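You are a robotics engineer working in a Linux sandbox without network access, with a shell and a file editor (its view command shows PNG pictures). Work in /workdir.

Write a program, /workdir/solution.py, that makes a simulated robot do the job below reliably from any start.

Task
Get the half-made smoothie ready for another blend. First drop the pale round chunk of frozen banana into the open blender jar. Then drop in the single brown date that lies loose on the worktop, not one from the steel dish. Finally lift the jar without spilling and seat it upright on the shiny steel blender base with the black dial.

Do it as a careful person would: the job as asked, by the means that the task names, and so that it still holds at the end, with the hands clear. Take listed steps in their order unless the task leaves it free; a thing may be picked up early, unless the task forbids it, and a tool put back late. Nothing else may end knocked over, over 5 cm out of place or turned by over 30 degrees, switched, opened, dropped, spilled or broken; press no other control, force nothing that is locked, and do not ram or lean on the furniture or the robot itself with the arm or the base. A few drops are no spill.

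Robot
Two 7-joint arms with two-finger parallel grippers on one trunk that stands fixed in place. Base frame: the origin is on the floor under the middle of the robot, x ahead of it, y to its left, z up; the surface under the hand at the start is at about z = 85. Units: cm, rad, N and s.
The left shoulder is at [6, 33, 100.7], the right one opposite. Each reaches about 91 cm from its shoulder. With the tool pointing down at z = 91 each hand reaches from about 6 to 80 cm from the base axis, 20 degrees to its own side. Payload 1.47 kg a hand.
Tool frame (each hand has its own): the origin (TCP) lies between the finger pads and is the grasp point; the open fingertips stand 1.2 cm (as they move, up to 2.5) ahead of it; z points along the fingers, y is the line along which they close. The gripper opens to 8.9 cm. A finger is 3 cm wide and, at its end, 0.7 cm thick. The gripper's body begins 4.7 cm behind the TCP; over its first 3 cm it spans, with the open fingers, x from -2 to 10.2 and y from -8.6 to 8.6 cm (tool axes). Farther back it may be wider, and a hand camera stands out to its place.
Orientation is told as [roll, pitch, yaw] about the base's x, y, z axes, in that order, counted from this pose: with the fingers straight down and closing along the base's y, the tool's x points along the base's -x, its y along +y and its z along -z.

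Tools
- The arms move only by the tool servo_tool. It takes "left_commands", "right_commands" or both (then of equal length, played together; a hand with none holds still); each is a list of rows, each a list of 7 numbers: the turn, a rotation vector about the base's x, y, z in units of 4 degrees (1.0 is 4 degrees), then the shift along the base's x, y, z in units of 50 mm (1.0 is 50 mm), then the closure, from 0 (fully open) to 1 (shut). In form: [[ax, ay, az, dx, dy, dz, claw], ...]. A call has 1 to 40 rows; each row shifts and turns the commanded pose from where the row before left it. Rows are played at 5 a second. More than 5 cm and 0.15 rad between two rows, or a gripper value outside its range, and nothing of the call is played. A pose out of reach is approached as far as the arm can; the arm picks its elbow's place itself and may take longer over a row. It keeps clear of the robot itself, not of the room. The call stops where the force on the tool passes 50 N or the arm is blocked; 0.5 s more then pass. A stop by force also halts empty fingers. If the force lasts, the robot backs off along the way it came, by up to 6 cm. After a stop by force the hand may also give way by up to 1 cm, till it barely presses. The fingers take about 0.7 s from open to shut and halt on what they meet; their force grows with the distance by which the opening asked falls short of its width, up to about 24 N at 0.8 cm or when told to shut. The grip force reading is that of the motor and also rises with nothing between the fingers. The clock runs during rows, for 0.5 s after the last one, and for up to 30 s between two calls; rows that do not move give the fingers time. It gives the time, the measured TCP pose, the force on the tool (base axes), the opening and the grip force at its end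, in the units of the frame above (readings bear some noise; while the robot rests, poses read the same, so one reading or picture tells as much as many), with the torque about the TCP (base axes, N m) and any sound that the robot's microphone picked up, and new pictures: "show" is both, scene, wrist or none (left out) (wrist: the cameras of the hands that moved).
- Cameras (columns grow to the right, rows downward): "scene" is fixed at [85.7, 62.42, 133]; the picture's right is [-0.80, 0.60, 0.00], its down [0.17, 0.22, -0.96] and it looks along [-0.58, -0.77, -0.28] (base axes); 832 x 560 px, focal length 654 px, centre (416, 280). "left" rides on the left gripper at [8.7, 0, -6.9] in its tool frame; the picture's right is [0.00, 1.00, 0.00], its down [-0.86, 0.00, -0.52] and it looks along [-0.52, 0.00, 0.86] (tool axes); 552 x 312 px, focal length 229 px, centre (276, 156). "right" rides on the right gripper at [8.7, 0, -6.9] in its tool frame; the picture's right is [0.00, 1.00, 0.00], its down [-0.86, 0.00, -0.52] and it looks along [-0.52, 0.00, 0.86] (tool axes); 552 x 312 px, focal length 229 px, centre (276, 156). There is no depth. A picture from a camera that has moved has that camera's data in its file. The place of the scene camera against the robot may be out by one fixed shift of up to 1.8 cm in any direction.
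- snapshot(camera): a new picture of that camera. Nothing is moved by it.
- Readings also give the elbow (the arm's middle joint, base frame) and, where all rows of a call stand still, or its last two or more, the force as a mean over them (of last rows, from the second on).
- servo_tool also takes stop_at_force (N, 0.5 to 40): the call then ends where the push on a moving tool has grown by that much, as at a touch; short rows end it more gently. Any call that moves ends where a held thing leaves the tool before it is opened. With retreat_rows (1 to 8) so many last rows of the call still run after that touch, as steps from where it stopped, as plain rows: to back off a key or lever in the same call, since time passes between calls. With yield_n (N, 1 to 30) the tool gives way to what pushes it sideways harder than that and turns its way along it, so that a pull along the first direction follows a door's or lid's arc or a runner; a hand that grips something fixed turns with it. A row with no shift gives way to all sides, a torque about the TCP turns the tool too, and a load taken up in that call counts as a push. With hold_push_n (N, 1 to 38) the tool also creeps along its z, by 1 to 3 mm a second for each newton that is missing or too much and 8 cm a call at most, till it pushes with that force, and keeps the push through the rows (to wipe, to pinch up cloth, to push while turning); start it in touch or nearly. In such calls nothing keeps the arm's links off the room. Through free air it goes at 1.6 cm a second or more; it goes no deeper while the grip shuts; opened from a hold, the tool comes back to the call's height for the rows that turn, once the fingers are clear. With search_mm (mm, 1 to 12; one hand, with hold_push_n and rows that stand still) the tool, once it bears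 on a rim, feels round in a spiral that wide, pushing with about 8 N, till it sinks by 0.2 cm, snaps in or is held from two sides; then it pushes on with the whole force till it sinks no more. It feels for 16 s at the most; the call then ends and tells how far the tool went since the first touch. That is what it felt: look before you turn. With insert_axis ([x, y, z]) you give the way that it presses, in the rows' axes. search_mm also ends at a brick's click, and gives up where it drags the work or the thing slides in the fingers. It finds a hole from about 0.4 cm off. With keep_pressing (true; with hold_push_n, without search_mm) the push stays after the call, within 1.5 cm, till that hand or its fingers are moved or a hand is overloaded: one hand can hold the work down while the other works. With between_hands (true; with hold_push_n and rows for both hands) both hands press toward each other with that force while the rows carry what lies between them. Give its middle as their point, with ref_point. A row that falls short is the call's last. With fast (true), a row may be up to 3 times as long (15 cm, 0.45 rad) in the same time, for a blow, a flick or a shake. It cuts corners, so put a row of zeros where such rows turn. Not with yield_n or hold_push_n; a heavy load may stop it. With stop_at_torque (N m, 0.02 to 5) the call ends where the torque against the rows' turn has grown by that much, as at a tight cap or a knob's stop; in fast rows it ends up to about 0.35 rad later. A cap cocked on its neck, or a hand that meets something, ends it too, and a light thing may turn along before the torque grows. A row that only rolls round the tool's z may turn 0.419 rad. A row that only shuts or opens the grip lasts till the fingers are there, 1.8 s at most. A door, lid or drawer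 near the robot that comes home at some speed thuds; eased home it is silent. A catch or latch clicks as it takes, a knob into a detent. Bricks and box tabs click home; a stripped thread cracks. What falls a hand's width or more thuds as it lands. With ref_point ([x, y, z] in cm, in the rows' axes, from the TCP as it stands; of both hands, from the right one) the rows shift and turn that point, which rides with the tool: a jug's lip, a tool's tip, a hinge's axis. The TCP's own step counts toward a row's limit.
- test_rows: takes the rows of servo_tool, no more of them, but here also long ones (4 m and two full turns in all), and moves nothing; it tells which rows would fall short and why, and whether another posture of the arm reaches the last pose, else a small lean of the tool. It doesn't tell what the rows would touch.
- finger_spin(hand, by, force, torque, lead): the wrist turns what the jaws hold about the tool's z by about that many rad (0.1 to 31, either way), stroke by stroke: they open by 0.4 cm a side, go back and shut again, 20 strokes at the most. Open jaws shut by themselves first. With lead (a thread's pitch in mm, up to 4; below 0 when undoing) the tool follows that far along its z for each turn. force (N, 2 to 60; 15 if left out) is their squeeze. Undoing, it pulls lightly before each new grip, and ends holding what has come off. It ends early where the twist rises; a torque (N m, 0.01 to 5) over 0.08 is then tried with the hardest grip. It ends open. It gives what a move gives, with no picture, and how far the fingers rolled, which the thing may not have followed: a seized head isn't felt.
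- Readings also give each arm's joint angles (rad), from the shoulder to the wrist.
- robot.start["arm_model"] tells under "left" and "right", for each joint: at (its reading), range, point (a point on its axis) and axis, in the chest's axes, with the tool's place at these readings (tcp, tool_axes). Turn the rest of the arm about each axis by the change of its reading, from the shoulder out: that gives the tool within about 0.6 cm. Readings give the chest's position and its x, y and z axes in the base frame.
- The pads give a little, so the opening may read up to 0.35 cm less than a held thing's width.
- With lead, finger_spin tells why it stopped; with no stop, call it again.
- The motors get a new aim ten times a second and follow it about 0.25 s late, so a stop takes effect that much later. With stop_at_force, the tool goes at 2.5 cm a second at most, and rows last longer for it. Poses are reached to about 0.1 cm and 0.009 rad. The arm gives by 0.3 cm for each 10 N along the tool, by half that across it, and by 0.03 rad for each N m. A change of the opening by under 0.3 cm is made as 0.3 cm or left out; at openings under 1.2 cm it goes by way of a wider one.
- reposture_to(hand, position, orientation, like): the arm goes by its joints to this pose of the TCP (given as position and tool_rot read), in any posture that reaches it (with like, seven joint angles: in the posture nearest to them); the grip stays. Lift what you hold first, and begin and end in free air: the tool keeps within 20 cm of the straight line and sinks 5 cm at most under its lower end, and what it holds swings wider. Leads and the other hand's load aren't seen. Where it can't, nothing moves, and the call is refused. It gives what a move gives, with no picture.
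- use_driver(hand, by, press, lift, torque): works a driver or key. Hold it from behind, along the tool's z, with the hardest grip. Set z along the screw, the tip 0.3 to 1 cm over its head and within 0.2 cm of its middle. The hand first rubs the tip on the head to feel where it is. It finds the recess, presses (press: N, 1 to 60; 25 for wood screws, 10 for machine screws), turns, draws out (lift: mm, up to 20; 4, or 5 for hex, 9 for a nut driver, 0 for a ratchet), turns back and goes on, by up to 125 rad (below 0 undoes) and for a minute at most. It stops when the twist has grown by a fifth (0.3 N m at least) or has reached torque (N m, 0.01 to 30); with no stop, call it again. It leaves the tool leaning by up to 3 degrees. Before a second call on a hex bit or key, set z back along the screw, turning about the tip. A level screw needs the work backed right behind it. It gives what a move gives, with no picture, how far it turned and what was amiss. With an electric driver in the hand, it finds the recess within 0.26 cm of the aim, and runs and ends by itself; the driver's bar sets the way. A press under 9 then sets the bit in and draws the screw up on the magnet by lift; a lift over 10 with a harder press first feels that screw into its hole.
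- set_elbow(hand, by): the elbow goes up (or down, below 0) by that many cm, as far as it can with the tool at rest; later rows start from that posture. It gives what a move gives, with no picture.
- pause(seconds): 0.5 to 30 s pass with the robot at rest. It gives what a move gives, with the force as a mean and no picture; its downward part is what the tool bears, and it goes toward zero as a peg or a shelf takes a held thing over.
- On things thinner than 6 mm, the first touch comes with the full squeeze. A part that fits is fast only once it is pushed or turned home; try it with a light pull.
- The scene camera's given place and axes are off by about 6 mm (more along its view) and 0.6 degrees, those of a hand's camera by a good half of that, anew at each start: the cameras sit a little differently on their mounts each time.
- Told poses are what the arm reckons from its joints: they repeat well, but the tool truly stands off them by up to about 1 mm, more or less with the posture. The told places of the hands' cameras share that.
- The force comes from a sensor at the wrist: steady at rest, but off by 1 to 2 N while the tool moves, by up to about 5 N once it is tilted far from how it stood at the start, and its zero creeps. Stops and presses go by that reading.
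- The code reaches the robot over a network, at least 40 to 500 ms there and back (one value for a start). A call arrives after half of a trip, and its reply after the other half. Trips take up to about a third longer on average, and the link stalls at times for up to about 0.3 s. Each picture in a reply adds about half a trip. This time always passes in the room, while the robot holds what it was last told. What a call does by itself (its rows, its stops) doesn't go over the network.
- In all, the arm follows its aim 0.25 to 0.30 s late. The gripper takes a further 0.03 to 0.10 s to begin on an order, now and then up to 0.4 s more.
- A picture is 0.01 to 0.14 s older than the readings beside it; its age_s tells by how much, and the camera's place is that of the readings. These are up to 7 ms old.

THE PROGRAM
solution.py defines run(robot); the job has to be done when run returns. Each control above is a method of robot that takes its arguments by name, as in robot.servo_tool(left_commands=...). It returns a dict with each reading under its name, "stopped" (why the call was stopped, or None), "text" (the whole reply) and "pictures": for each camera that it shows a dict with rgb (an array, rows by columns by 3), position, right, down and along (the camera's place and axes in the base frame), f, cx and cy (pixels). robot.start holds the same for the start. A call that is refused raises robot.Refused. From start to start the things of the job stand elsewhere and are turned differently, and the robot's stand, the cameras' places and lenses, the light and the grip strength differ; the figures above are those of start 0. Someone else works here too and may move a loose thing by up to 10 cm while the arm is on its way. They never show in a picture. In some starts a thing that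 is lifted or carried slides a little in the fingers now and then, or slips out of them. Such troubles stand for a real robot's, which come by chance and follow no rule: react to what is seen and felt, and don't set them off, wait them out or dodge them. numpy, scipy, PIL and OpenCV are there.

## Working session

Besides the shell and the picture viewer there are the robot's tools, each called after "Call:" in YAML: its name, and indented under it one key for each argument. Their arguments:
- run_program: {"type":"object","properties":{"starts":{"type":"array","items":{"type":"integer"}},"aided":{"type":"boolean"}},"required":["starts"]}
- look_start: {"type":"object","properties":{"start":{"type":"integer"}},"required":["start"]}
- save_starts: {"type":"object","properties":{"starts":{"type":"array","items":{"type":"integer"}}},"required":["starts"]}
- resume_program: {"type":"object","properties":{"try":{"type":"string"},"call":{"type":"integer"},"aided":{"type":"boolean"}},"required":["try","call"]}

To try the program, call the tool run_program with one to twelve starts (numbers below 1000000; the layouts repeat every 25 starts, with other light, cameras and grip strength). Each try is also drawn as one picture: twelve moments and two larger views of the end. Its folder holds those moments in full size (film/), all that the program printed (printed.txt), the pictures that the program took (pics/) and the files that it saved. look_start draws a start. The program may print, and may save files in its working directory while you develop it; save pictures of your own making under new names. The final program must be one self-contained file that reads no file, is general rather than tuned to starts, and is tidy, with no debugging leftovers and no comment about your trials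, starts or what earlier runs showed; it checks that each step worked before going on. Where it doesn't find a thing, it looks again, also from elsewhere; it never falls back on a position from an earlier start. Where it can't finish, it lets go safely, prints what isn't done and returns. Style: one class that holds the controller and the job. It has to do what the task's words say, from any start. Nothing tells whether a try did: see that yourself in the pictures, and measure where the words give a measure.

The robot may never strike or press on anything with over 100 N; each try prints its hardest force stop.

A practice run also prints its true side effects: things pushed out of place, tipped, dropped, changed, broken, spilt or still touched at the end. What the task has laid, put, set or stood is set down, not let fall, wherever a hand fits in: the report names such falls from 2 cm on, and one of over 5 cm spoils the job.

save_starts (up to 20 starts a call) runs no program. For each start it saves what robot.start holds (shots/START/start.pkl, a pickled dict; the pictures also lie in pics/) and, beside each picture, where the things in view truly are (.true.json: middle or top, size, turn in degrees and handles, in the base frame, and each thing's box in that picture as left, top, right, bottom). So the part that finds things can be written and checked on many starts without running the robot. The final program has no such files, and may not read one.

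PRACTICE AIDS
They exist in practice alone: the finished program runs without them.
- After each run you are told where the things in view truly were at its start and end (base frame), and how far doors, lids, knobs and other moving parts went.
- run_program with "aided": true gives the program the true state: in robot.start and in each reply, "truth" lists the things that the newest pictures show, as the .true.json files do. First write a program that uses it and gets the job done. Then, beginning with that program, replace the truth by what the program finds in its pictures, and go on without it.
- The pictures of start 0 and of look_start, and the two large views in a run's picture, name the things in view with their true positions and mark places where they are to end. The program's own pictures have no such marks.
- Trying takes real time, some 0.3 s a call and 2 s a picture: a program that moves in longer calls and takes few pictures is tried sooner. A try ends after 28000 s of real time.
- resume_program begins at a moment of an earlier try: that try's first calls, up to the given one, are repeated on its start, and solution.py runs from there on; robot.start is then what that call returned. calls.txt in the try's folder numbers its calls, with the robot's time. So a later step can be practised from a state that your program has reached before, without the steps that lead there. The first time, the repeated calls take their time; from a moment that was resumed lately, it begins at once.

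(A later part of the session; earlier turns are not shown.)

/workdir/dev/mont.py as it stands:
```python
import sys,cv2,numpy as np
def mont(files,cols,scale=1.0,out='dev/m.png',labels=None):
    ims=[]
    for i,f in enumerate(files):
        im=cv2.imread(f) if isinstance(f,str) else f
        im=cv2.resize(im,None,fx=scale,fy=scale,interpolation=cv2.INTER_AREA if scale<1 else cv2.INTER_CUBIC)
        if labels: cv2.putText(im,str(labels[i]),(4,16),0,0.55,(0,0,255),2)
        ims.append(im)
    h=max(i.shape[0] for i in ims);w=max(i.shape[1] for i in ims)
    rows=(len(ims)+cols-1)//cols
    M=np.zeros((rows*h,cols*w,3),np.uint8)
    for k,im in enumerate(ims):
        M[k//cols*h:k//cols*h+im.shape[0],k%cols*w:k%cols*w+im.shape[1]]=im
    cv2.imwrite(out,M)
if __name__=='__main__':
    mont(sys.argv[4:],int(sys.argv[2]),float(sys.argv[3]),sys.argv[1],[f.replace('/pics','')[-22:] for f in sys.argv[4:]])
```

View /workdir/dev/m1.png

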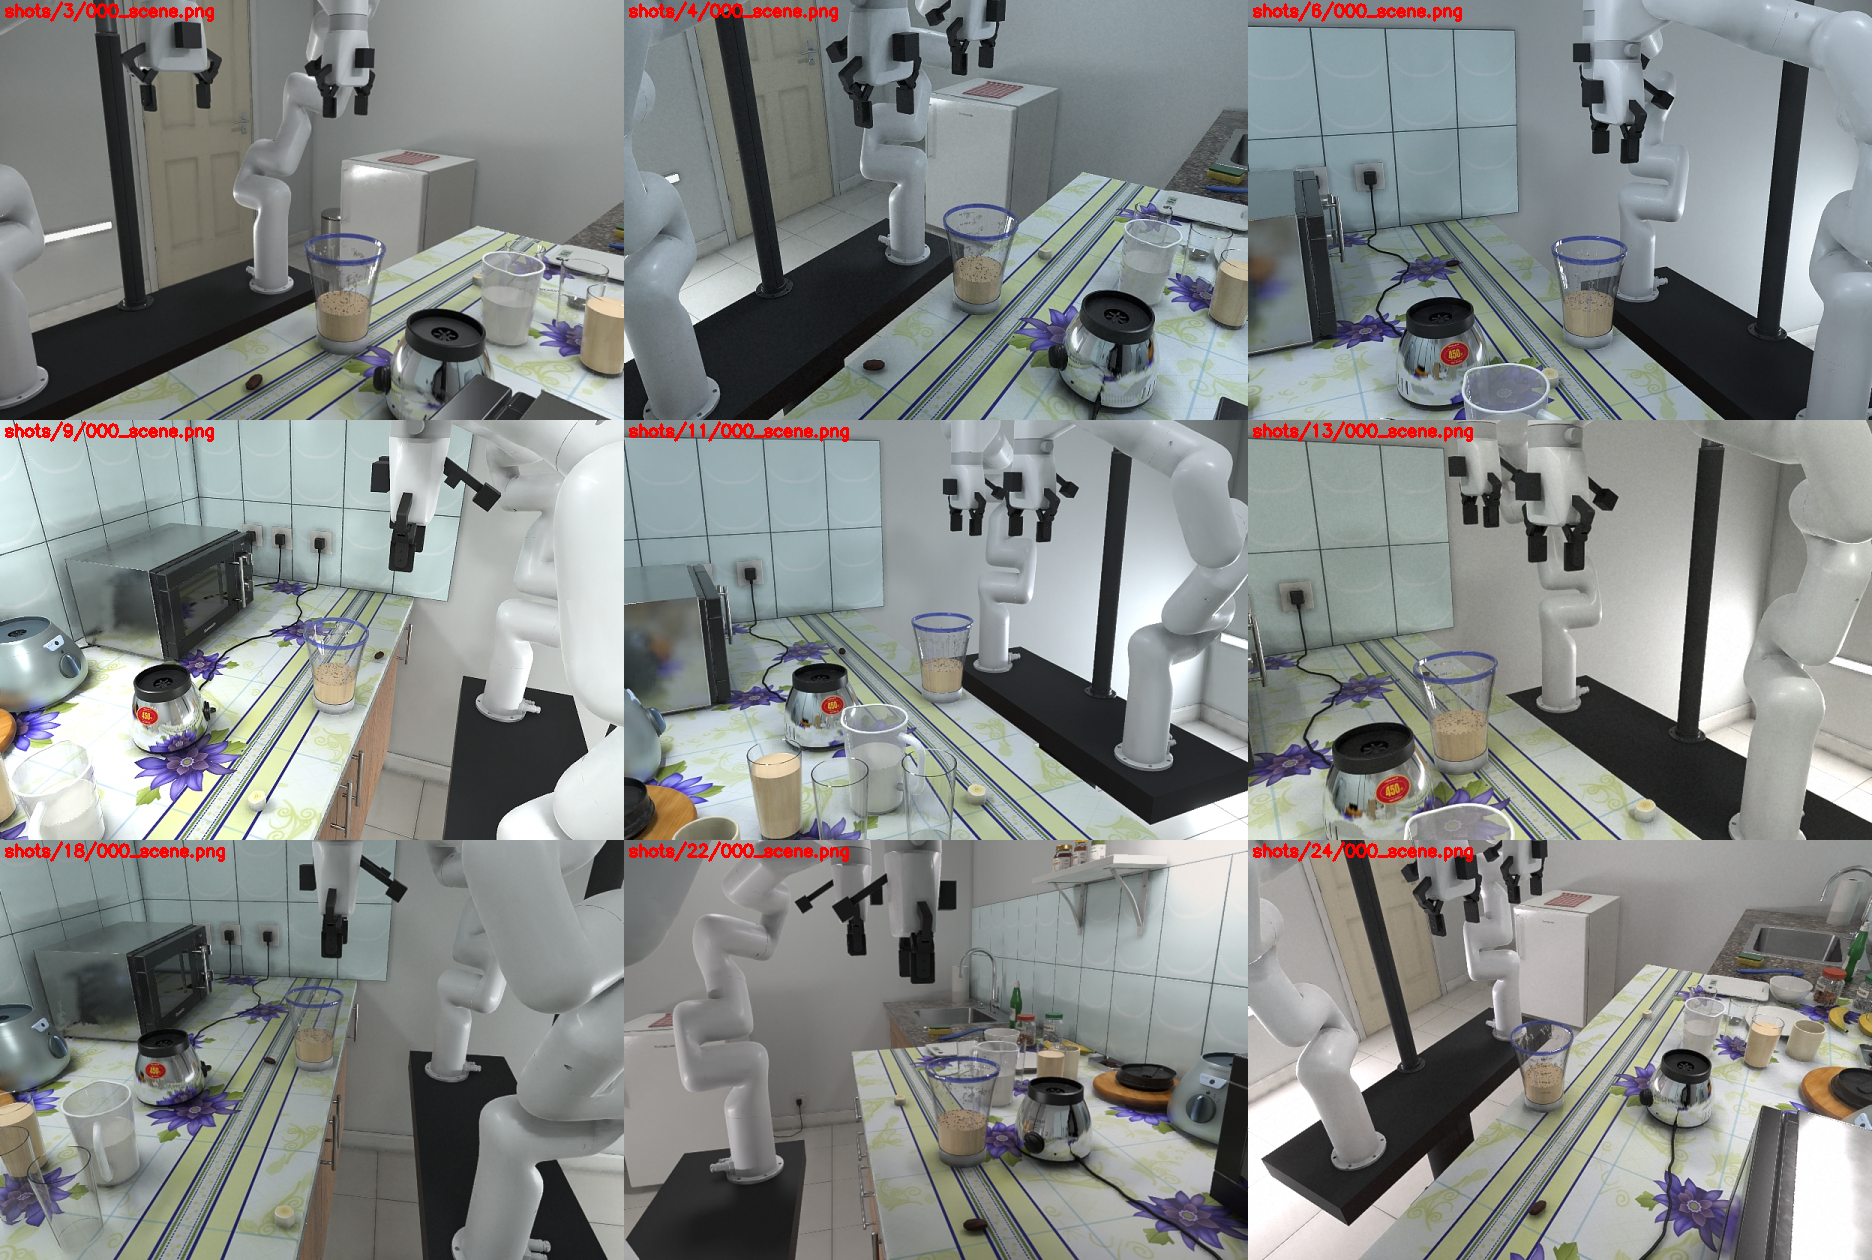

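View /workdir/dev/m2.png

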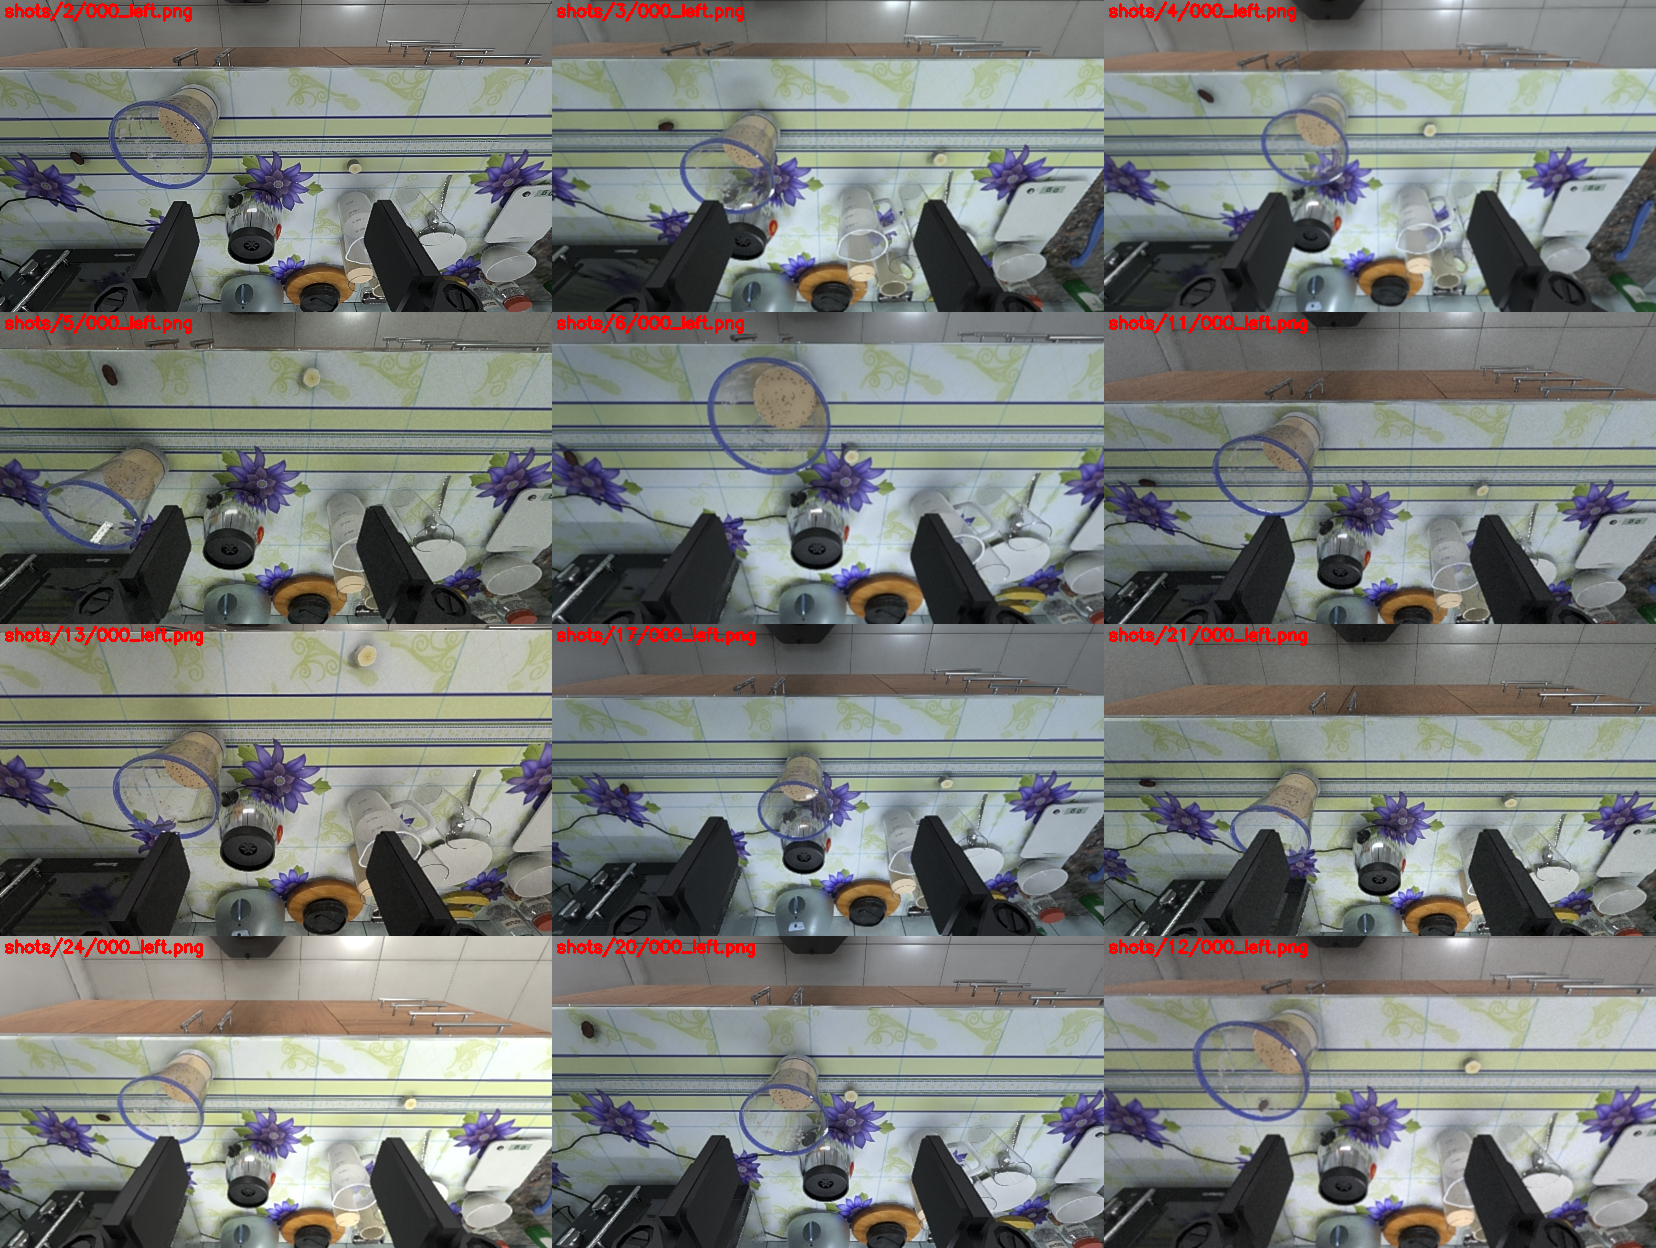

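```bash
cd /workdir; cat > dev/geo.py <<'E'
import json,pickle,numpy as np,cv2
def load(s):
    d=pickle.load(open(f'/workdir/shots/{s}/start.pkl','rb'))
    T={}
    for c in ['scene','left','right']:
        for t in json.load(open(f'/workdir/shots/{s}/pics/000_{c}.true.json'))['things']: T[t['name']]=t
    return d,T
def proj(p,P):
    d=np.asarray(P,float)-p['position']
    z=d@p['along']
    return np.stack([p['cx']+p['f']*(d@p['right'])/z,p['cy']+p['f']*(d@p['down'])/z],-1)
def circ(c,r,z,n=90):
    a=np.linspace(0,2*np.pi,n)
    return np.stack([c[0]+r*np.cos(a),c[1]+r*np.sin(a),0*a+z],-1)
E
cat > dev/a.py <<'E'
from geo import *
from mont import mont
ims=[]
for s in [0,13,22]:
    d,T=load(s);p=d['pictures']['scene'];c=T['blender jar']['centre']
    u=proj(p,c).astype(int)
    im=cv2.copyMakeBorder(p['rgb'][:,:,::-1],150,150,150,150,0)
    crop=im[u[1]+150-120:u[1]+150+110,u[0]+150-80:u[0]+150+80]
    crop=cv2.resize(crop,None,fx=4,fy=4,interpolation=cv2.INTER_CUBIC)
    for r,z in [(7,103.8),(4.4,85),(4.4,87.5)]:
        q=(proj(p,circ(c,r,z,30))-[u[0]-80,u[1]-120])*4
        for a in q: cv2.circle(crop,tuple(a.astype(int)),1,(0,0,255),-1)
    ims.append(crop)
mont(ims,3,1,'/workdir/dev/m.png')
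E
cd dev; python3 a.py
```

```text
(no output)
```

View /workdir/dev/m.png

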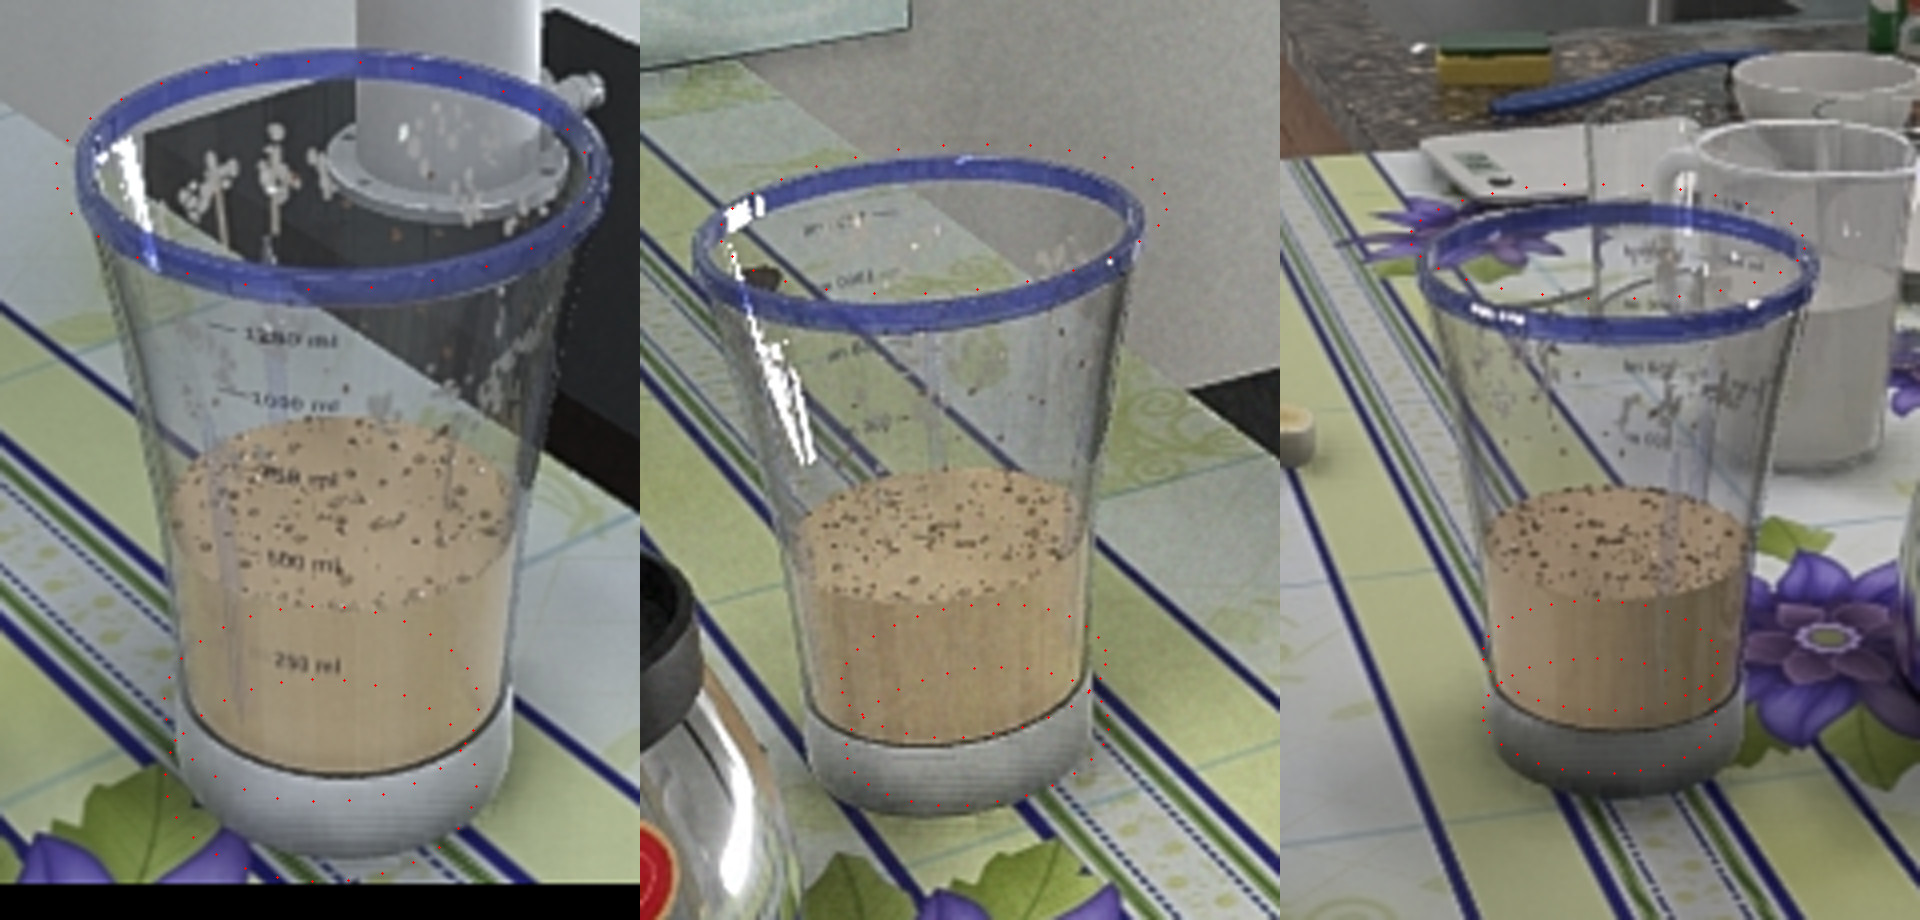

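```bash
cd /workdir; cat > dev/kin.py <<'E'
import numpy as np,pickle
from scipy.spatial.transform import Rotation as Ro
from scipy.optimize import least_squares
d=pickle.load(open('/workdir/shots/0/start.pkl','rb'))
M=d['arm_model'];CH=np.array([0,0,100.7])
R0=np.diag([-1.,1,-1])
def fk(h,q,pts=False):
    m=M[h];R=np.eye(3);t=np.zeros(3);P=[]
    for i in range(7):
        p=np.array(m['point'][i]);P.append(R@p+t+CH)
        a=np.array(m['axis'][i]);Ri=Ro.from_rotvec(a/np.linalg.norm(a)*(q[i]-m['at'][i])).as_matrix()
        t=t+R@(p-Ri@p);R=R@Ri
    out=(R@np.array(m['tcp'])+t+CH,R@np.array(m['tool_axes']).T)
    return out+(P,) if pts else out
def ik(h,p,R,q0=None):
    m=M[h];q0=np.array(m['at'] if q0 is None else q0);rg=np.array(m['range'])
    def f(q):
        a,B=fk(h,q);return np.r_[a-p,30*Ro.from_matrix(B@R.T).as_rotvec(),0.05*(q-q0)]
    r=least_squares(f,np.clip(q0,rg[:,0]+1e-3,rg[:,1]-1e-3),bounds=(rg[:,0],rg[:,1]))
    return r.x,np.linalg.norm(r.fun[:6])
def pinch(c,z,side,head,pitch,lean=9,flip=False):
    Rz=Ro.from_euler('z',head,degrees=True).as_matrix()
    R=Rz@Ro.from_euler('x',-side*lean,degrees=True).as_matrix()@Ro.from_euler('y',-pitch,degrees=True).as_matrix()@R0
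    if flip:R=R@np.diag([-1.,-1,1])
    return np.r_[c,z]+Rz@[0,side*6.5,0],R
if __name__=='__main__':
    np.set_printoptions(precision=2,suppress=True,linewidth=150)
    for c,z in [((73.8,16.9),117.5),((73.8,6.9),117.5),((38.7,3.5),102),((42,19),102),((43,-12),102),((54,-17),102)]:
        for pitch in [20,30,40,50]:
            o=[]
            for h,s in [('left',1),('right',-1)]:
                p,R=pinch(c,z,s,0,pitch);q,e=ik(h,p,R);o.append(f'{h} {e:.2f} {q}')
            print(c,pitch,*o)
E
cd dev; python3 kin.py
```

```text
(73.8, 16.9) 20 left 0.00 [ 0.2   0.64 -0.23  0.67  0.28  1.48 -3.05] right 7.15 [ 0.61  0.89 -0.08  0.4   0.    1.33 -2.55]
(73.8, 16.9) 30 left 0.00 [ 0.28  0.37 -0.22  1.19  0.19  1.06 -3.05] right 4.46 [ 0.66  0.9  -0.2   0.4  -0.    1.23 -2.52]
(73.8, 16.9) 40 left 0.00 [ 0.44  0.24 -0.36  1.48  0.19  0.73 -3.05] right 1.90 [ 0.72  0.93 -0.34  0.4  -0.    1.13 -2.48]
(73.8, 16.9) 50 left 0.00 [ 0.65  0.17 -0.55  1.69  0.17  0.43 -3.04] right 0.00 [ 0.78  0.82 -0.31  0.66 -0.23  0.9  -2.34]
(73.8, 6.9) 20 left 0.66 [ 0.25  0.8   0.06  0.4  -0.    1.55 -2.83] right 3.80 [ 0.47  0.84 -0.03  0.4   0.    1.44 -2.66]
(73.8, 6.9) 30 left 0.00 [ 0.51  0.48 -0.36  1.04  0.2   1.1  -2.9 ] right 0.85 [ 0.52  0.85 -0.14  0.4  -0.    1.34 -2.64]
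(73.8, 6.9) 40 left 0.00 [ 0.65  0.33 -0.44  1.36  0.11  0.76 -2.85] right 0.00 [ 0.65  0.58 -0.25  0.96 -0.08  0.93 -2.57]
(73.8, 6.9) 50 left 0.00 [ 0.73  0.25 -0.49  1.58 -0.05  0.46 -2.72] right 0.00 [ 0.74  0.47 -0.32  1.25 -0.26  0.63 -2.4 ]
(38.7, 3.5) 20 left 0.00 [ 1.21 -0.61 -0.48  2.49 -0.52  0.9  -2.09] right 0.00 [ 0.97 -0.37 -0.16  2.37 -0.29  0.8  -2.14]
(38.7, 3.5) 30 left 0.00 [ 1.18 -0.67 -0.42  2.59 -0.75  0.81 -1.89] right 0.00 [ 0.94 -0.42 -0.1   2.47 -0.53  0.69 -1.91]
(38.7, 3.5) 40 left 0.00 [ 1.21 -0.72 -0.41  2.67 -1.04  0.79 -1.63] right 0.00 [ 0.94 -0.45 -0.06  2.54 -0.83  0.64 -1.62]
(38.7, 3.5) 50 left 0.00 [ 1.35 -0.77 -0.46  2.73 -1.35  0.89 -1.36] right 0.00 [ 1.03 -0.46 -0.09  2.58 -1.17  0.69 -1.3 ]
(42, 19) 20 left 0.00 [ 1.1  -0.94 -0.73  2.55 -0.71  1.06 -2.36] right 0.00 [ 1.09  0.11 -0.13  1.87 -0.25  0.85 -2.02]
(42, 19) 30 left 0.00 [ 1.05 -1.06 -0.71  2.68 -0.91  0.96 -2.22] right 0.00 [ 1.11  0.07 -0.11  1.96 -0.52  0.76 -1.78]
(42, 19) 40 left 0.00 [ 1.05 -1.18 -0.72  2.8  -1.18  0.91 -2.06] right 0.00 [ 1.13  0.06 -0.09  2.02 -0.82  0.73 -1.51]
(42, 19) 50 left 0.00 [ 1.08 -1.33 -0.77  2.9  -1.49  0.94 -1.88] right 0.00 [ 1.15  0.06 -0.06  2.06 -1.11  0.78 -1.24]
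(43, -12) 20 left 0.00 [ 1.26 -0.06 -0.4   2.07 -0.26  0.8  -2.1 ] right 0.00 [ 0.84 -0.61 -0.41  2.52 -0.34  0.83 -2.48]
(43, -12) 30 left 0.00 [ 1.27 -0.1  -0.36  2.16 -0.56  0.7  -1.84] right 0.00 [ 0.79 -0.69 -0.37  2.65 -0.54  0.67 -2.31]
(43, -12) 40 left 0.00 [ 1.28 -0.12 -0.34  2.22 -0.89  0.67 -1.54] right 0.00 [ 0.72 -0.75 -0.32  2.76 -0.8   0.51 -2.09]
(43, -12) 50 left 0.00 [ 1.32 -0.13 -0.33  2.26 -1.2   0.72 -1.24] right 0.00 [ 0.86 -0.82 -0.45  2.81 -1.32  0.53 -1.66]
(54, -17) 20 left 0.00 [ 1.07  0.34 -0.35  1.6  -0.02  0.86 -2.34] right 0.00 [ 0.8  -0.27 -0.59  2.25 -0.1   0.74 -2.86]
(54, -17) 30 left 0.00 [ 1.15  0.28 -0.39  1.75 -0.26  0.67 -2.13] right 0.00 [ 0.79 -0.36 -0.58  2.41 -0.31  0.51 -2.69]
(54, -17) 40 left 0.00 [ 1.22  0.25 -0.44  1.85 -0.59  0.55 -1.83] right 0.00 [ 0.67 -0.38 -0.51  2.53 -0.57  0.27 -2.46]
(54, -17) 50 left 0.00 [ 1.24  0.24 -0.44  1.9  -0.99  0.52 -1.46] right 0.00 [ 0.12 -0.33 -0.06  2.63 -0.76 -0.05 -2.23]
```

```bash
cd /workdir; cat > dev/base.py <<'E'
import numpy as np, json, pickle
from scipy.spatial.transform import Rotation as Ro
np.set_printoptions(precision=2,suppress=True,linewidth=170)
R0=np.diag([-1.,1,-1])
def rot(ax,deg): return Ro.from_euler(ax,deg,degrees=True).as_matrix()
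class B:
    def __init__(s,robot):
        s.r=robot;s.last=robot.start;s.claw={'left':0.,'right':0.};s.T={};s.upd(robot.start);s.n=0
    def upd(s,o):
        s.last=o
        for t in o.get('truth',[]) or []: s.T[t['name']]=t
        return o
    def pose(s,h):
        return np.array(s.last[h+'_position']),Ro.from_euler('xyz',s.last[h+'_tool_rot']).as_matrix()@R0
    def rows(s,goals,step,turn,claw={},hold=0):
        D={}
        for h,(p,R) in goals.items():
            p0,Ra=s.pose(h);D[h]=(Ro.from_matrix(R@Ra.T).as_rotvec(),np.array(p)-p0)
        n=max([1]+[int(np.ceil(max(np.linalg.norm(d)/step,np.linalg.norm(w)/turn))) for w,d in D.values()])
        s.claw.update(claw)
        return {h+'_commands':[list(map(float,np.r_[w/n/np.radians(4),d/n/5,s.claw[h]]))]*n+[[0,0,0,0,0,0,s.claw[h]]]*hold for h,(w,d) in D.items()}
    def move(s,goals,step=4,turn=0.12,claw={},hold=0,**kw):
        o=s.upd(s.r.servo_tool(**s.rows(goals,step,turn,claw,hold),**kw));s.rep(goals);return o
    def grip(s,claw,n=4,**kw):
        s.claw.update(claw)
        o=s.upd(s.r.servo_tool(**{h+'_commands':[[0,0,0,0,0,0,c]]*n for h,c in claw.items()},**kw));s.rep(claw);return o
    def rep(s,hs):
        o=s.last
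        for h in hs: print('t',o['time'],h,o[h+'_position'],o[h+'_tool_rot'],'F',o[h+'_force'],'T',o[h+'_wrist_torque'],'w',o[h+'_gripper_width'],o[h+'_gripper_force'],o['stopped'] or '')
    def jar(s):
        t=s.T['blender jar'];print('   jar',t['centre'],'tilt',t['tilt'],'yaw',t['yaw'],t['foot_top_z'])
def pinch(c,z,side,head,pitch,lean=9,r=6.5):
    Rz=rot('z',head)
    return np.r_[c[:2],z]+Rz@[0,side*r,0],Rz@rot('x',-side*lean)@rot('y',-pitch)@R0
E
cat > dev/e1.py <<'E'
def run(robot):
    b=B(robot);print(robot.start['truth'])
    c=np.array(b.T['blender jar']['centre'])
    p,R=b.pose('right');b.move({'right':(p+[0,-25,0],R)})
    p,R=pinch(c,102.0,1,0,30)
    b.move({'left':(p-R[:,2]*10,R)},claw={'left':0.5},show='both');print(b.last['text'])
    b.move({'left':(p,R)},stop_at_force=8,show='both');b.jar()
    b.grip({'left':1},show='both');b.jar()
    for dz in [0.5,1,2,5]:
        b.move({'left':(p+[0,0,dz],R)},step=0.5,hold=3,show='scene');b.jar()
    b.upd(robot.pause(seconds=5));b.rep(['left'])
    b.move({'left':(p+[0,0,5],R)},step=0.5,hold=3,show='both');b.jar()
    b.move({'left':(p,R)},step=0.5,hold=3,show='scene');b.jar()
    b.grip({'left':0.5},show='scene');b.jar()
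    b.move({'left':(p-R[:,2]*10,R)},show='scene');print(b.last['text'])
E
cat dev/base.py dev/e1.py > solution.py
```

```text
(no output)
```

Call:
run_program:
  starts: [0]
  aided: true

```text
start 0: the program ran to its end; ended at 35 s after 13 calls; force stops 0; side effects: none; picture: runs/003_start0/film.png
truly, at the start (base frame, cm): frozen banana chunk middle [34.3, 20.9, 86.2], turned 88.0 degrees; blender jar middle [47.2, 12.4, 94.4], turned 128.0 degrees; pitted date middle [51.4, -16.6, 85.8], turned -65.0 degrees; blender seat top [68.8, 11.9, 97.4], turned -90.0 degrees
truly, at the end (base frame, cm): frozen banana chunk middle [34.3, 20.9, 86.2], turned 88.0 degrees; blender jar middle [47.7, 12.6, 94.4], turned 131.0 degrees; pitted date middle [51.4, -16.6, 85.8], turned -65.0 degrees; blender seat top [68.8, 11.9, 97.4], turned -90.0 degrees; blender drive coupling middle [68.8, 11.9, 96.8], turned to 0.0 degrees (shut 0.0, open 360.0); blender speed dial middle [61.7, 7.1, 89.0], turned to 0.0 degrees (shut 0.0, open 100.0); blender base middle [68.8, 11.9, 91.9], turned -90.0 degrees; plastic milk jug middle [66.1, 40.5, 92.5], turned 120.0 degrees; tall glass middle [64.0, 53.0, 91.8], turned -90.0 degrees
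truly, parts that move: blender drive coupling turns from 0 (shut) to 360 (open) degrees: 0 at the start, 0 to 0 on the way, 0 at the end; blender speed dial turns from 0 (shut) to 100 (open) degrees: 0 at the start, 0 to 0 on the way, 0 at the end
-0.181, -0.517, 0.091] F [0.0, -0.2, 0.0] T [0.03, 0.0, 0.02] w 4.43 0.2 
   jar [47.2, 12.4, 94.4] tilt 0 yaw 128.0 [85.0, 103.8]
t 11.2 left [47.19, 18.88, 102.12] [-0.183, -0.518, 0.091] F [-0.6, -2.0, 0.2] T [0.02, -0.08, -0.03] w 0.68 23.6 
   jar [47.6, 12.6, 94.4] tilt 0 yaw 131.0 [85.0, 103.8]
t 13.1 left [47.2, 18.95, 102.24] [-0.171, -0.515, 0.086] F [-0.1, -0.5, -5.3] T [0.33, 0.1, -0.01] w 0.68 24.6 
   jar [47.6, 12.7, 94.4] tilt 1 yaw 131.0 [84.9, 103.9]
t 15.2 left [47.16, 18.94, 103.23] [-0.19, -0.518, 0.094] F [-0.1, -0.1, -6.8] T [0.47, 0.0, 0.02] w 0.68 24.4 
   jar [47.6, 12.6, 95.5] tilt 0 yaw 131.0 [86.1, 104.9]
t 17.1 left [47.19, 18.92, 103.96] [-0.181, -0.511, 0.091] F [-0.1, -0.1, -7.0] T [0.46, 0.03, 0.01] w 0.68 24.0 
   jar [47.6, 12.6, 96.2] tilt 0 yaw 131.0 [86.7, 105.6]
t 20.0 left [47.22, 18.89, 106.98] [-0.176, -0.524, 0.087] F [-0.1, -0.4, -7.1] T [0.49, 0.01, 0.03] w 0.68 24.1 
   jar [47.7, 12.6, 99.2] tilt 1 yaw 131.0 [89.7, 108.7]
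t 26.0 left [47.22, 18.89, 106.98] [-0.176, -0.524, 0.087] F [-0.2, -0.4, -7.2] T [0.5, 0.0, 0.04] w 0.68 24.1 
t 27.5 left [47.24, 18.86, 106.94] [-0.185, -0.513, 0.093] F [-0.2, -0.3, -7.0] T [0.49, 0.01, 0.03] w 0.68 23.7 
   jar [47.6, 12.5, 99.2] tilt 0 yaw 131.0 [89.8, 108.6]
t 31.2 left [47.26, 18.88, 102.11] [-0.185, -0.515, 0.093] F [0.2, -0.3, -6.4] T [0.49, 0.03, 0.05] w 0.68 23.6 
   jar [47.6, 12.5, 94.4] tilt 0 yaw 131.0 [85.0, 103.8]
t 33.3 left [47.2, 18.87, 102.13] [-0.182, -0.518, 0.091] F [-0.3, -0.2, 0.2] T [0.02, -0.02, 0.02] w 4.43 0.0 
   jar [47.7, 12.6, 94.4] tilt 0 yaw 131.0 [85.0, 103.8]
t 34.9 left [42.15, 20.3, 110.48] [-0.184, -0.522, 0.091] F [0.1, -0.3, 0.1] T [0.04, 0.01, 0.03] w 4.43 0.0 
time: 34.9
left_position: [42.15, 20.3, 110.48]
left_tool_rot: [-0.184, -0.522, 0.091]
left_force: [0.1, -0.3, 0.1]
left_wrist_torque: [0.04, 0.01, 0.03]
left_gripper_width: 4.43
left_gripper_force: 0.0
left_joint angles: [1.107, -0.887, -0.503, 2.445, -0.689, 1.056, -2.22]
left_elbow: [-0.61, 51.81, 122.8]
right_position: [31.68, -29.55, 126.5]
right_tool_rot: [0.0, 0.002, 0.002]
right_force: [0.3, 0.2, 0.0]
right_wrist_torque: [-0.03, 0.03, 0.0]
right_gripper_width: 8.87
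right_gripper_force: 0.0
right_joint angles: [0.885, -0.555, -0.375, 1.585, -0.222, 2.07, -2.688]
right_elbow: [0.29, -42.89, 128.2]
left joints allow a turn about the tool's z of: [1.047, -6.283]
chest position: [0.02, -0.01, 100.69]
chest axes: [[1.0, 0.0, -0.0001], [0.0, 1.0, 0.0], [0.0001, 0.0, 1.0]]
```

View /workdir/runs/003_start0/film.png

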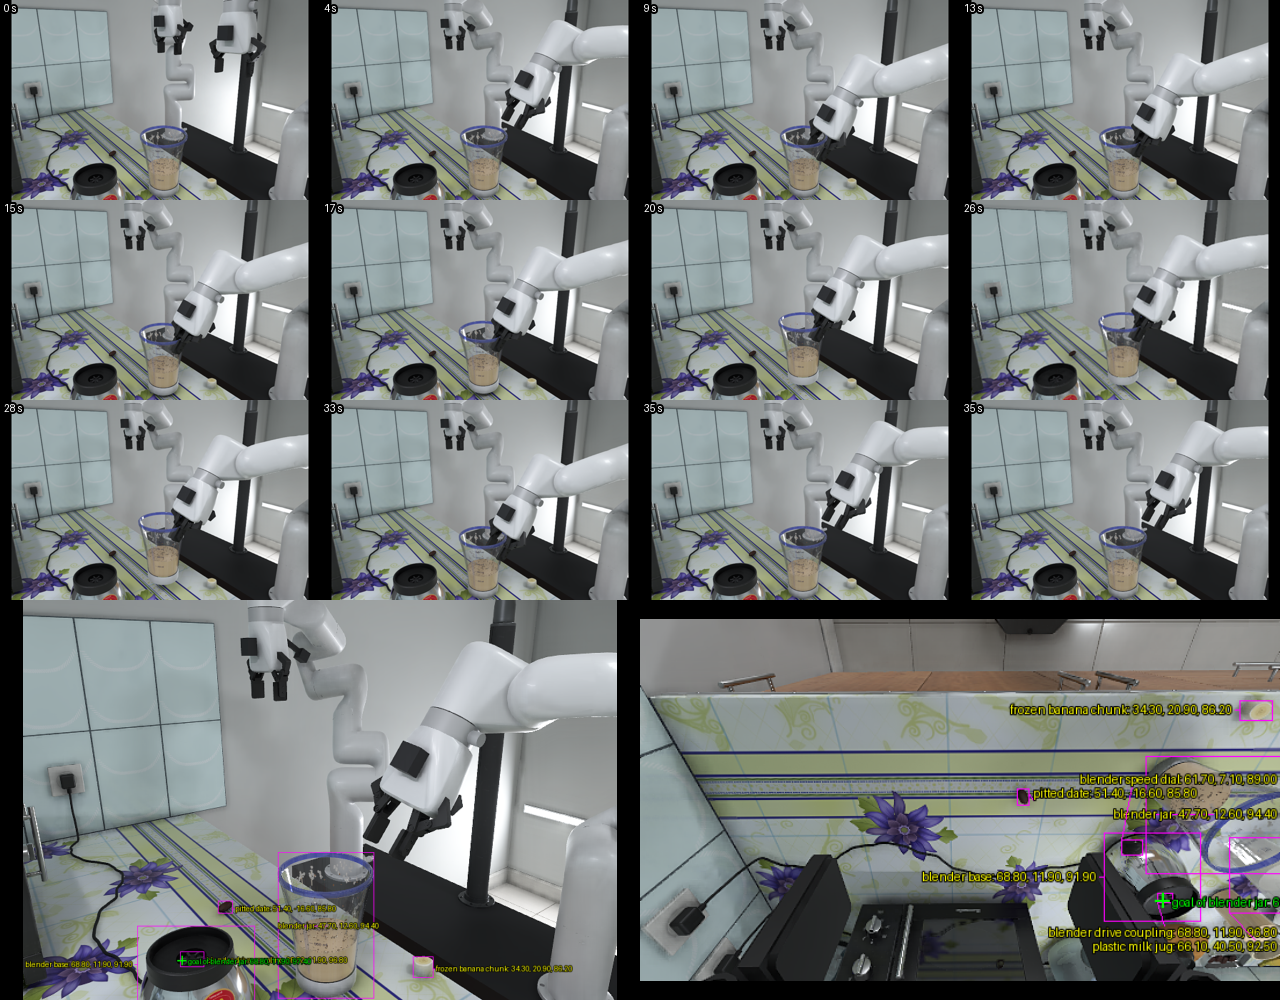

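```bash
cd /workdir; ls -R runs/003_start0 | head -80; head -c 3000 runs/003_start0/printed.txt; cat runs/003_start0/calls.txt | cut -c1-200
```

```text
runs/003_start0:
calls.txt
film
film.png
pics
printed.txt
solution.py

runs/003_start0/film:
00_0s.png
01_4s.png
02_9s.png
03_13s.png
04_15s.png
05_17s.png
06_20s.png
07_26s.png
08_28s.png
09_33s.png
10_35s.png
11_35s.png

runs/003_start0/pics:
000_left.json
000_left.png
000_right.json
000_right.png
000_scene.json
000_scene.png
002_left.json
002_left.png
002_scene.json
002_scene.png
003_left.json
003_left.png
003_scene.json
003_scene.png
004_left.json
004_left.png
004_scene.json
004_scene.png
005_scene.json
005_scene.png
006_scene.json
006_scene.png
007_scene.json
007_scene.png
008_scene.json
008_scene.png
011_left.json
011_left.png
011_scene.json
011_scene.png
012_scene.json
012_scene.png
013_scene.json
013_scene.png
014_scene.json
014_scene.png
[{'name': 'frozen banana chunk', 'centre': [34.3, 20.9, 86.2], 'size': [3.2, 3.1, 2.4], 'yaw': 88.0, 'tilt': 0, 'foot_top_z': [85.0, 87.4]}, {'name': 'blender jar', 'centre': [47.2, 12.4, 94.4], 'size': [14.0, 14.0, 18.8], 'yaw': 128.0, 'tilt': 0, 'foot_top_z': [85.0, 103.8]}, {'name': 'pitted date', 'centre': [51.4, -16.6, 85.8], 'size': [2.0, 3.6, 1.6], 'yaw': -65.0, 'tilt': 0, 'foot_top_z': [85.0, 86.6]}, {'name': 'blender seat', 'top': [68.8, 11.9, 97.4], 'size': [9.8, 9.8], 'yaw': -90.0}]
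t 2.1 right [31.63, -29.58, 126.46] [0.002, 0.002, 0.002] F [0.3, 0.5, -0.2] T [-0.05, 0.04, 0.0] w 8.87 0.1 
t 4.0 left [42.21, 20.22, 110.46] [-0.18, -0.515, 0.089] F [-0.3, -0.1, 0.1] T [0.0, -0.03, 0.01] w 4.43 0.2 
time: 4.0
left_position: [42.21, 20.22, 110.46]
left_tool_rot: [-0.18, -0.515, 0.089]
left_force: [-0.3, -0.1, 0.1]
left_wrist_torque: [0.0, -0.03, 0.01]
left_gripper_width: 4.43
left_gripper_force: 0.2
left_joint angles: [1.093, -0.871, -0.496, 2.438, -0.67, 1.052, -2.232]
left_elbow: [-0.7, 51.39, 123.1]
right_position: [31.66, -29.57, 126.5]
right_tool_rot: [0.0, 0.002, 0.0]
right_force: [0.3, -0.6, -0.2]
right_wrist_torque: [0.08, 0.04, 0.0]
right_gripper_width: 8.87
right_gripper_force: 0.1
right_joint angles: [0.885, -0.555, -0.375, 1.585, -0.222, 2.07, -2.688]
right_elbow: [0.3, -43.01, 128.18]
left joints allow a turn about the tool's z of: [1.047, -6.283]
chest position: [0.01, -0.01, 100.69]
chest axes: [[1.0, 0.0, 0.0], [0.0, 1.0, 0.0], [0.0, 0.0, 1.0]]
t 9.0 left [47.2, 18.92, 102.04] [-0.181, -0.517, 0.091] F [0.0, -0.2, 0.0] T [0.03, 0.0, 0.02] w 4.43 0.2 
   jar [47.2, 12.4, 94.4] tilt 0 yaw 128.0 [85.0, 103.8]
t 11.2 left [47.19, 18.88, 102.12] [-0.183, -0.518, 0.091] F [-0.6, -2.0, 0.2] T [0.02, -0.08, -0.03] w 0.68 23.6 
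   jar [47.6, 12.6, 94.4] tilt 0 yaw 131.0 [85.0, 103.8]
t 13.1 left [47.2, 18.95, 102.24] [-0.171, -0.515, 0.086] F [-0.1, -0.5, -5.3] T [0.33, 0.1, -0.01] w 0.68 24.6 
   jar [47.6, 12.7, 94.4] tilt 1 yaw 131.0 [84.9, 103.9]
t 15.2 left [47.16, 18.94, 103.23] [-0.19, -0.518, 0.094] F [-0.1, -0.1, -6.8] T [0.47, 0.0, 0.02] w 0.68 24.4 
   jar [47.6, 12.6, 95.5] tilt 0 yaw 131.0 [86.1, 104.9]
t 17.1 left [47.19, 18.92, 103.96] [-0.181, -0.511, 0.091] F [-0.1, -0.1, -7.0] T [0.46, 0.03, 0.01] w 0.68 24.0 
   jar [47.6, 12.6, 96.2] tilt 0 yaw 131.0 [86.7, 105.6]
t 20.0 left [47.22, 18.89, 106.98] [-0.176, -0.524, 0.087] F [-0.1, -0.4, -7.1] T [0.49, 0.01, 0.03] w 0.68 24.1 
   jar [47.7, 12.6, 99.2] tilt 1 yaw 131.0 [89.7, 108.7]
t 26.0 left [47.22, 18.89, 106.98] [-0.176, -0.524, 0.087] F [-0.2, -0.4, -7.2] T [0.5, 0.0, 0.04] w 0.68 24.1 
t 27.5 left [47.24, 18.86, 106.94] [-0.185, -0.513, 0.093] F [-0.2, -0.3, -7.0] T [0.49, 0.01, 0.03] w 0.68 23.7 
   jar [47.6, 12.5, 99.2] tilt 0 yaw 131.0 [89.8, 108.6]
t 31.2 left [47.26, 18.88, 102.11] [-0.185, -0.515, 0.093] F [0.2, -0.3, -6.4] T [0.49, 0.03, 0.05] w 0.68 23.6 
   jar [47.6, 12.5, 94.4] tilt 0 yaw 131.0 [85.0, 103.8]
t 33.3 left [47.2, 18.87, 102.13] [1 2.1 s servo_tool
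2 4.0 s servo_tool
3 9.0 s servo_tool
4 11.2 s servo_tool
5 13.1 s servo_tool
6 15.2 s servo_tool
7 17.1 s servo_tool
8 20.0 s servo_tool
9 26.0 s pause
10 27.5 s servo_tool
11 31.2 s servo_tool
12 33.3 s servo_tool
13 34.9 s servo_tool
```

```bash
cd /workdir; cat > dev/e2.py <<'E'
FLIP=np.diag([-1.,-1,1])
def run(robot):
    b=B(robot)
    c=np.array(b.T['blender jar']['centre']);seat=np.array(b.T['blender seat']['top'])
    p,R=b.pose('right');b.move({'right':(np.array([45,-35,118]),rot('z',-20)@R0)},show='wrist')
    b.move({'left':(np.array([52,48,118]),rot('z',20)@R0)},show='wrist')
    b.move({'left':(np.array([52,48,118]),rot('z',20)@rot('y',-25)@R0)},show='wrist')
    b.move({'left':(np.array([45,25,120]),rot('z',100)@R0)},show='both')
    Rv=rot('y',-31)@R0@FLIP
    t=robot.test_rows(**b.rows({'left':(seat+[-4,0,14],Rv)},4,0.12));print({k:v for k,v in t.items() if k!='pictures'})
    b.move({'left':(seat+[-4,0,14],Rv)},show='both');print(b.last['text'])
    p,R=pinch(c,101.8,1,0,30);R=R@FLIP
    b.move({'left':(p+[-3,0,14],R)},show='both',claw={'left':0.5})
    b.move({'left':(p-R[:,2]*7,R)},show='both')
    b.move({'left':(p,R)},show='both');b.jar()
    b.grip({'left':1},show='both');b.jar()
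    b.move({'left':(p+[0,0,17],R)},step=2,show='both');b.jar()
    c=np.array(b.T['blender jar']['centre']);off=b.pose('left')[0]-c
    b.move({'left':(seat+off+[0,0,9.4+3],R)},step=2,show='both');b.jar()
    for k,t in b.T.items():print(t)
    for d in [(0,0),(0.2,0),(0.4,0),(0.6,0),(0.9,0),(0,0.3),(0,0.6),(0,-0.3),(0,-0.6),(0,0)]:
        print('offset',d)
        b.move({'left':(seat+off+[d[0],d[1],9.4+2],R)},step=1)
        b.move({'left':(seat+off+[d[0],d[1],9.4-0.5],R)},step=0.2,stop_at_force=6,show='wrist');b.jar()
        b.move({'left':(b.pose('left')[0]*[1,1,0]+[0,0,(seat+off)[2]+9.4+2],R)},step=1)
    b.move({'left':(seat+off+[0,0,9.4-0.5],R)},step=0.2,stop_at_force=6,show='wrist');b.jar()
    b.grip({'left':0.5},show='both');b.jar()
    b.move({'left':(b.pose('left')[0]-R[:,2]*10,R)},show='both');print(b.last['text']);b.jar()
E
cat dev/base.py dev/e2.py > solution.py
```

```text
(no output)
```

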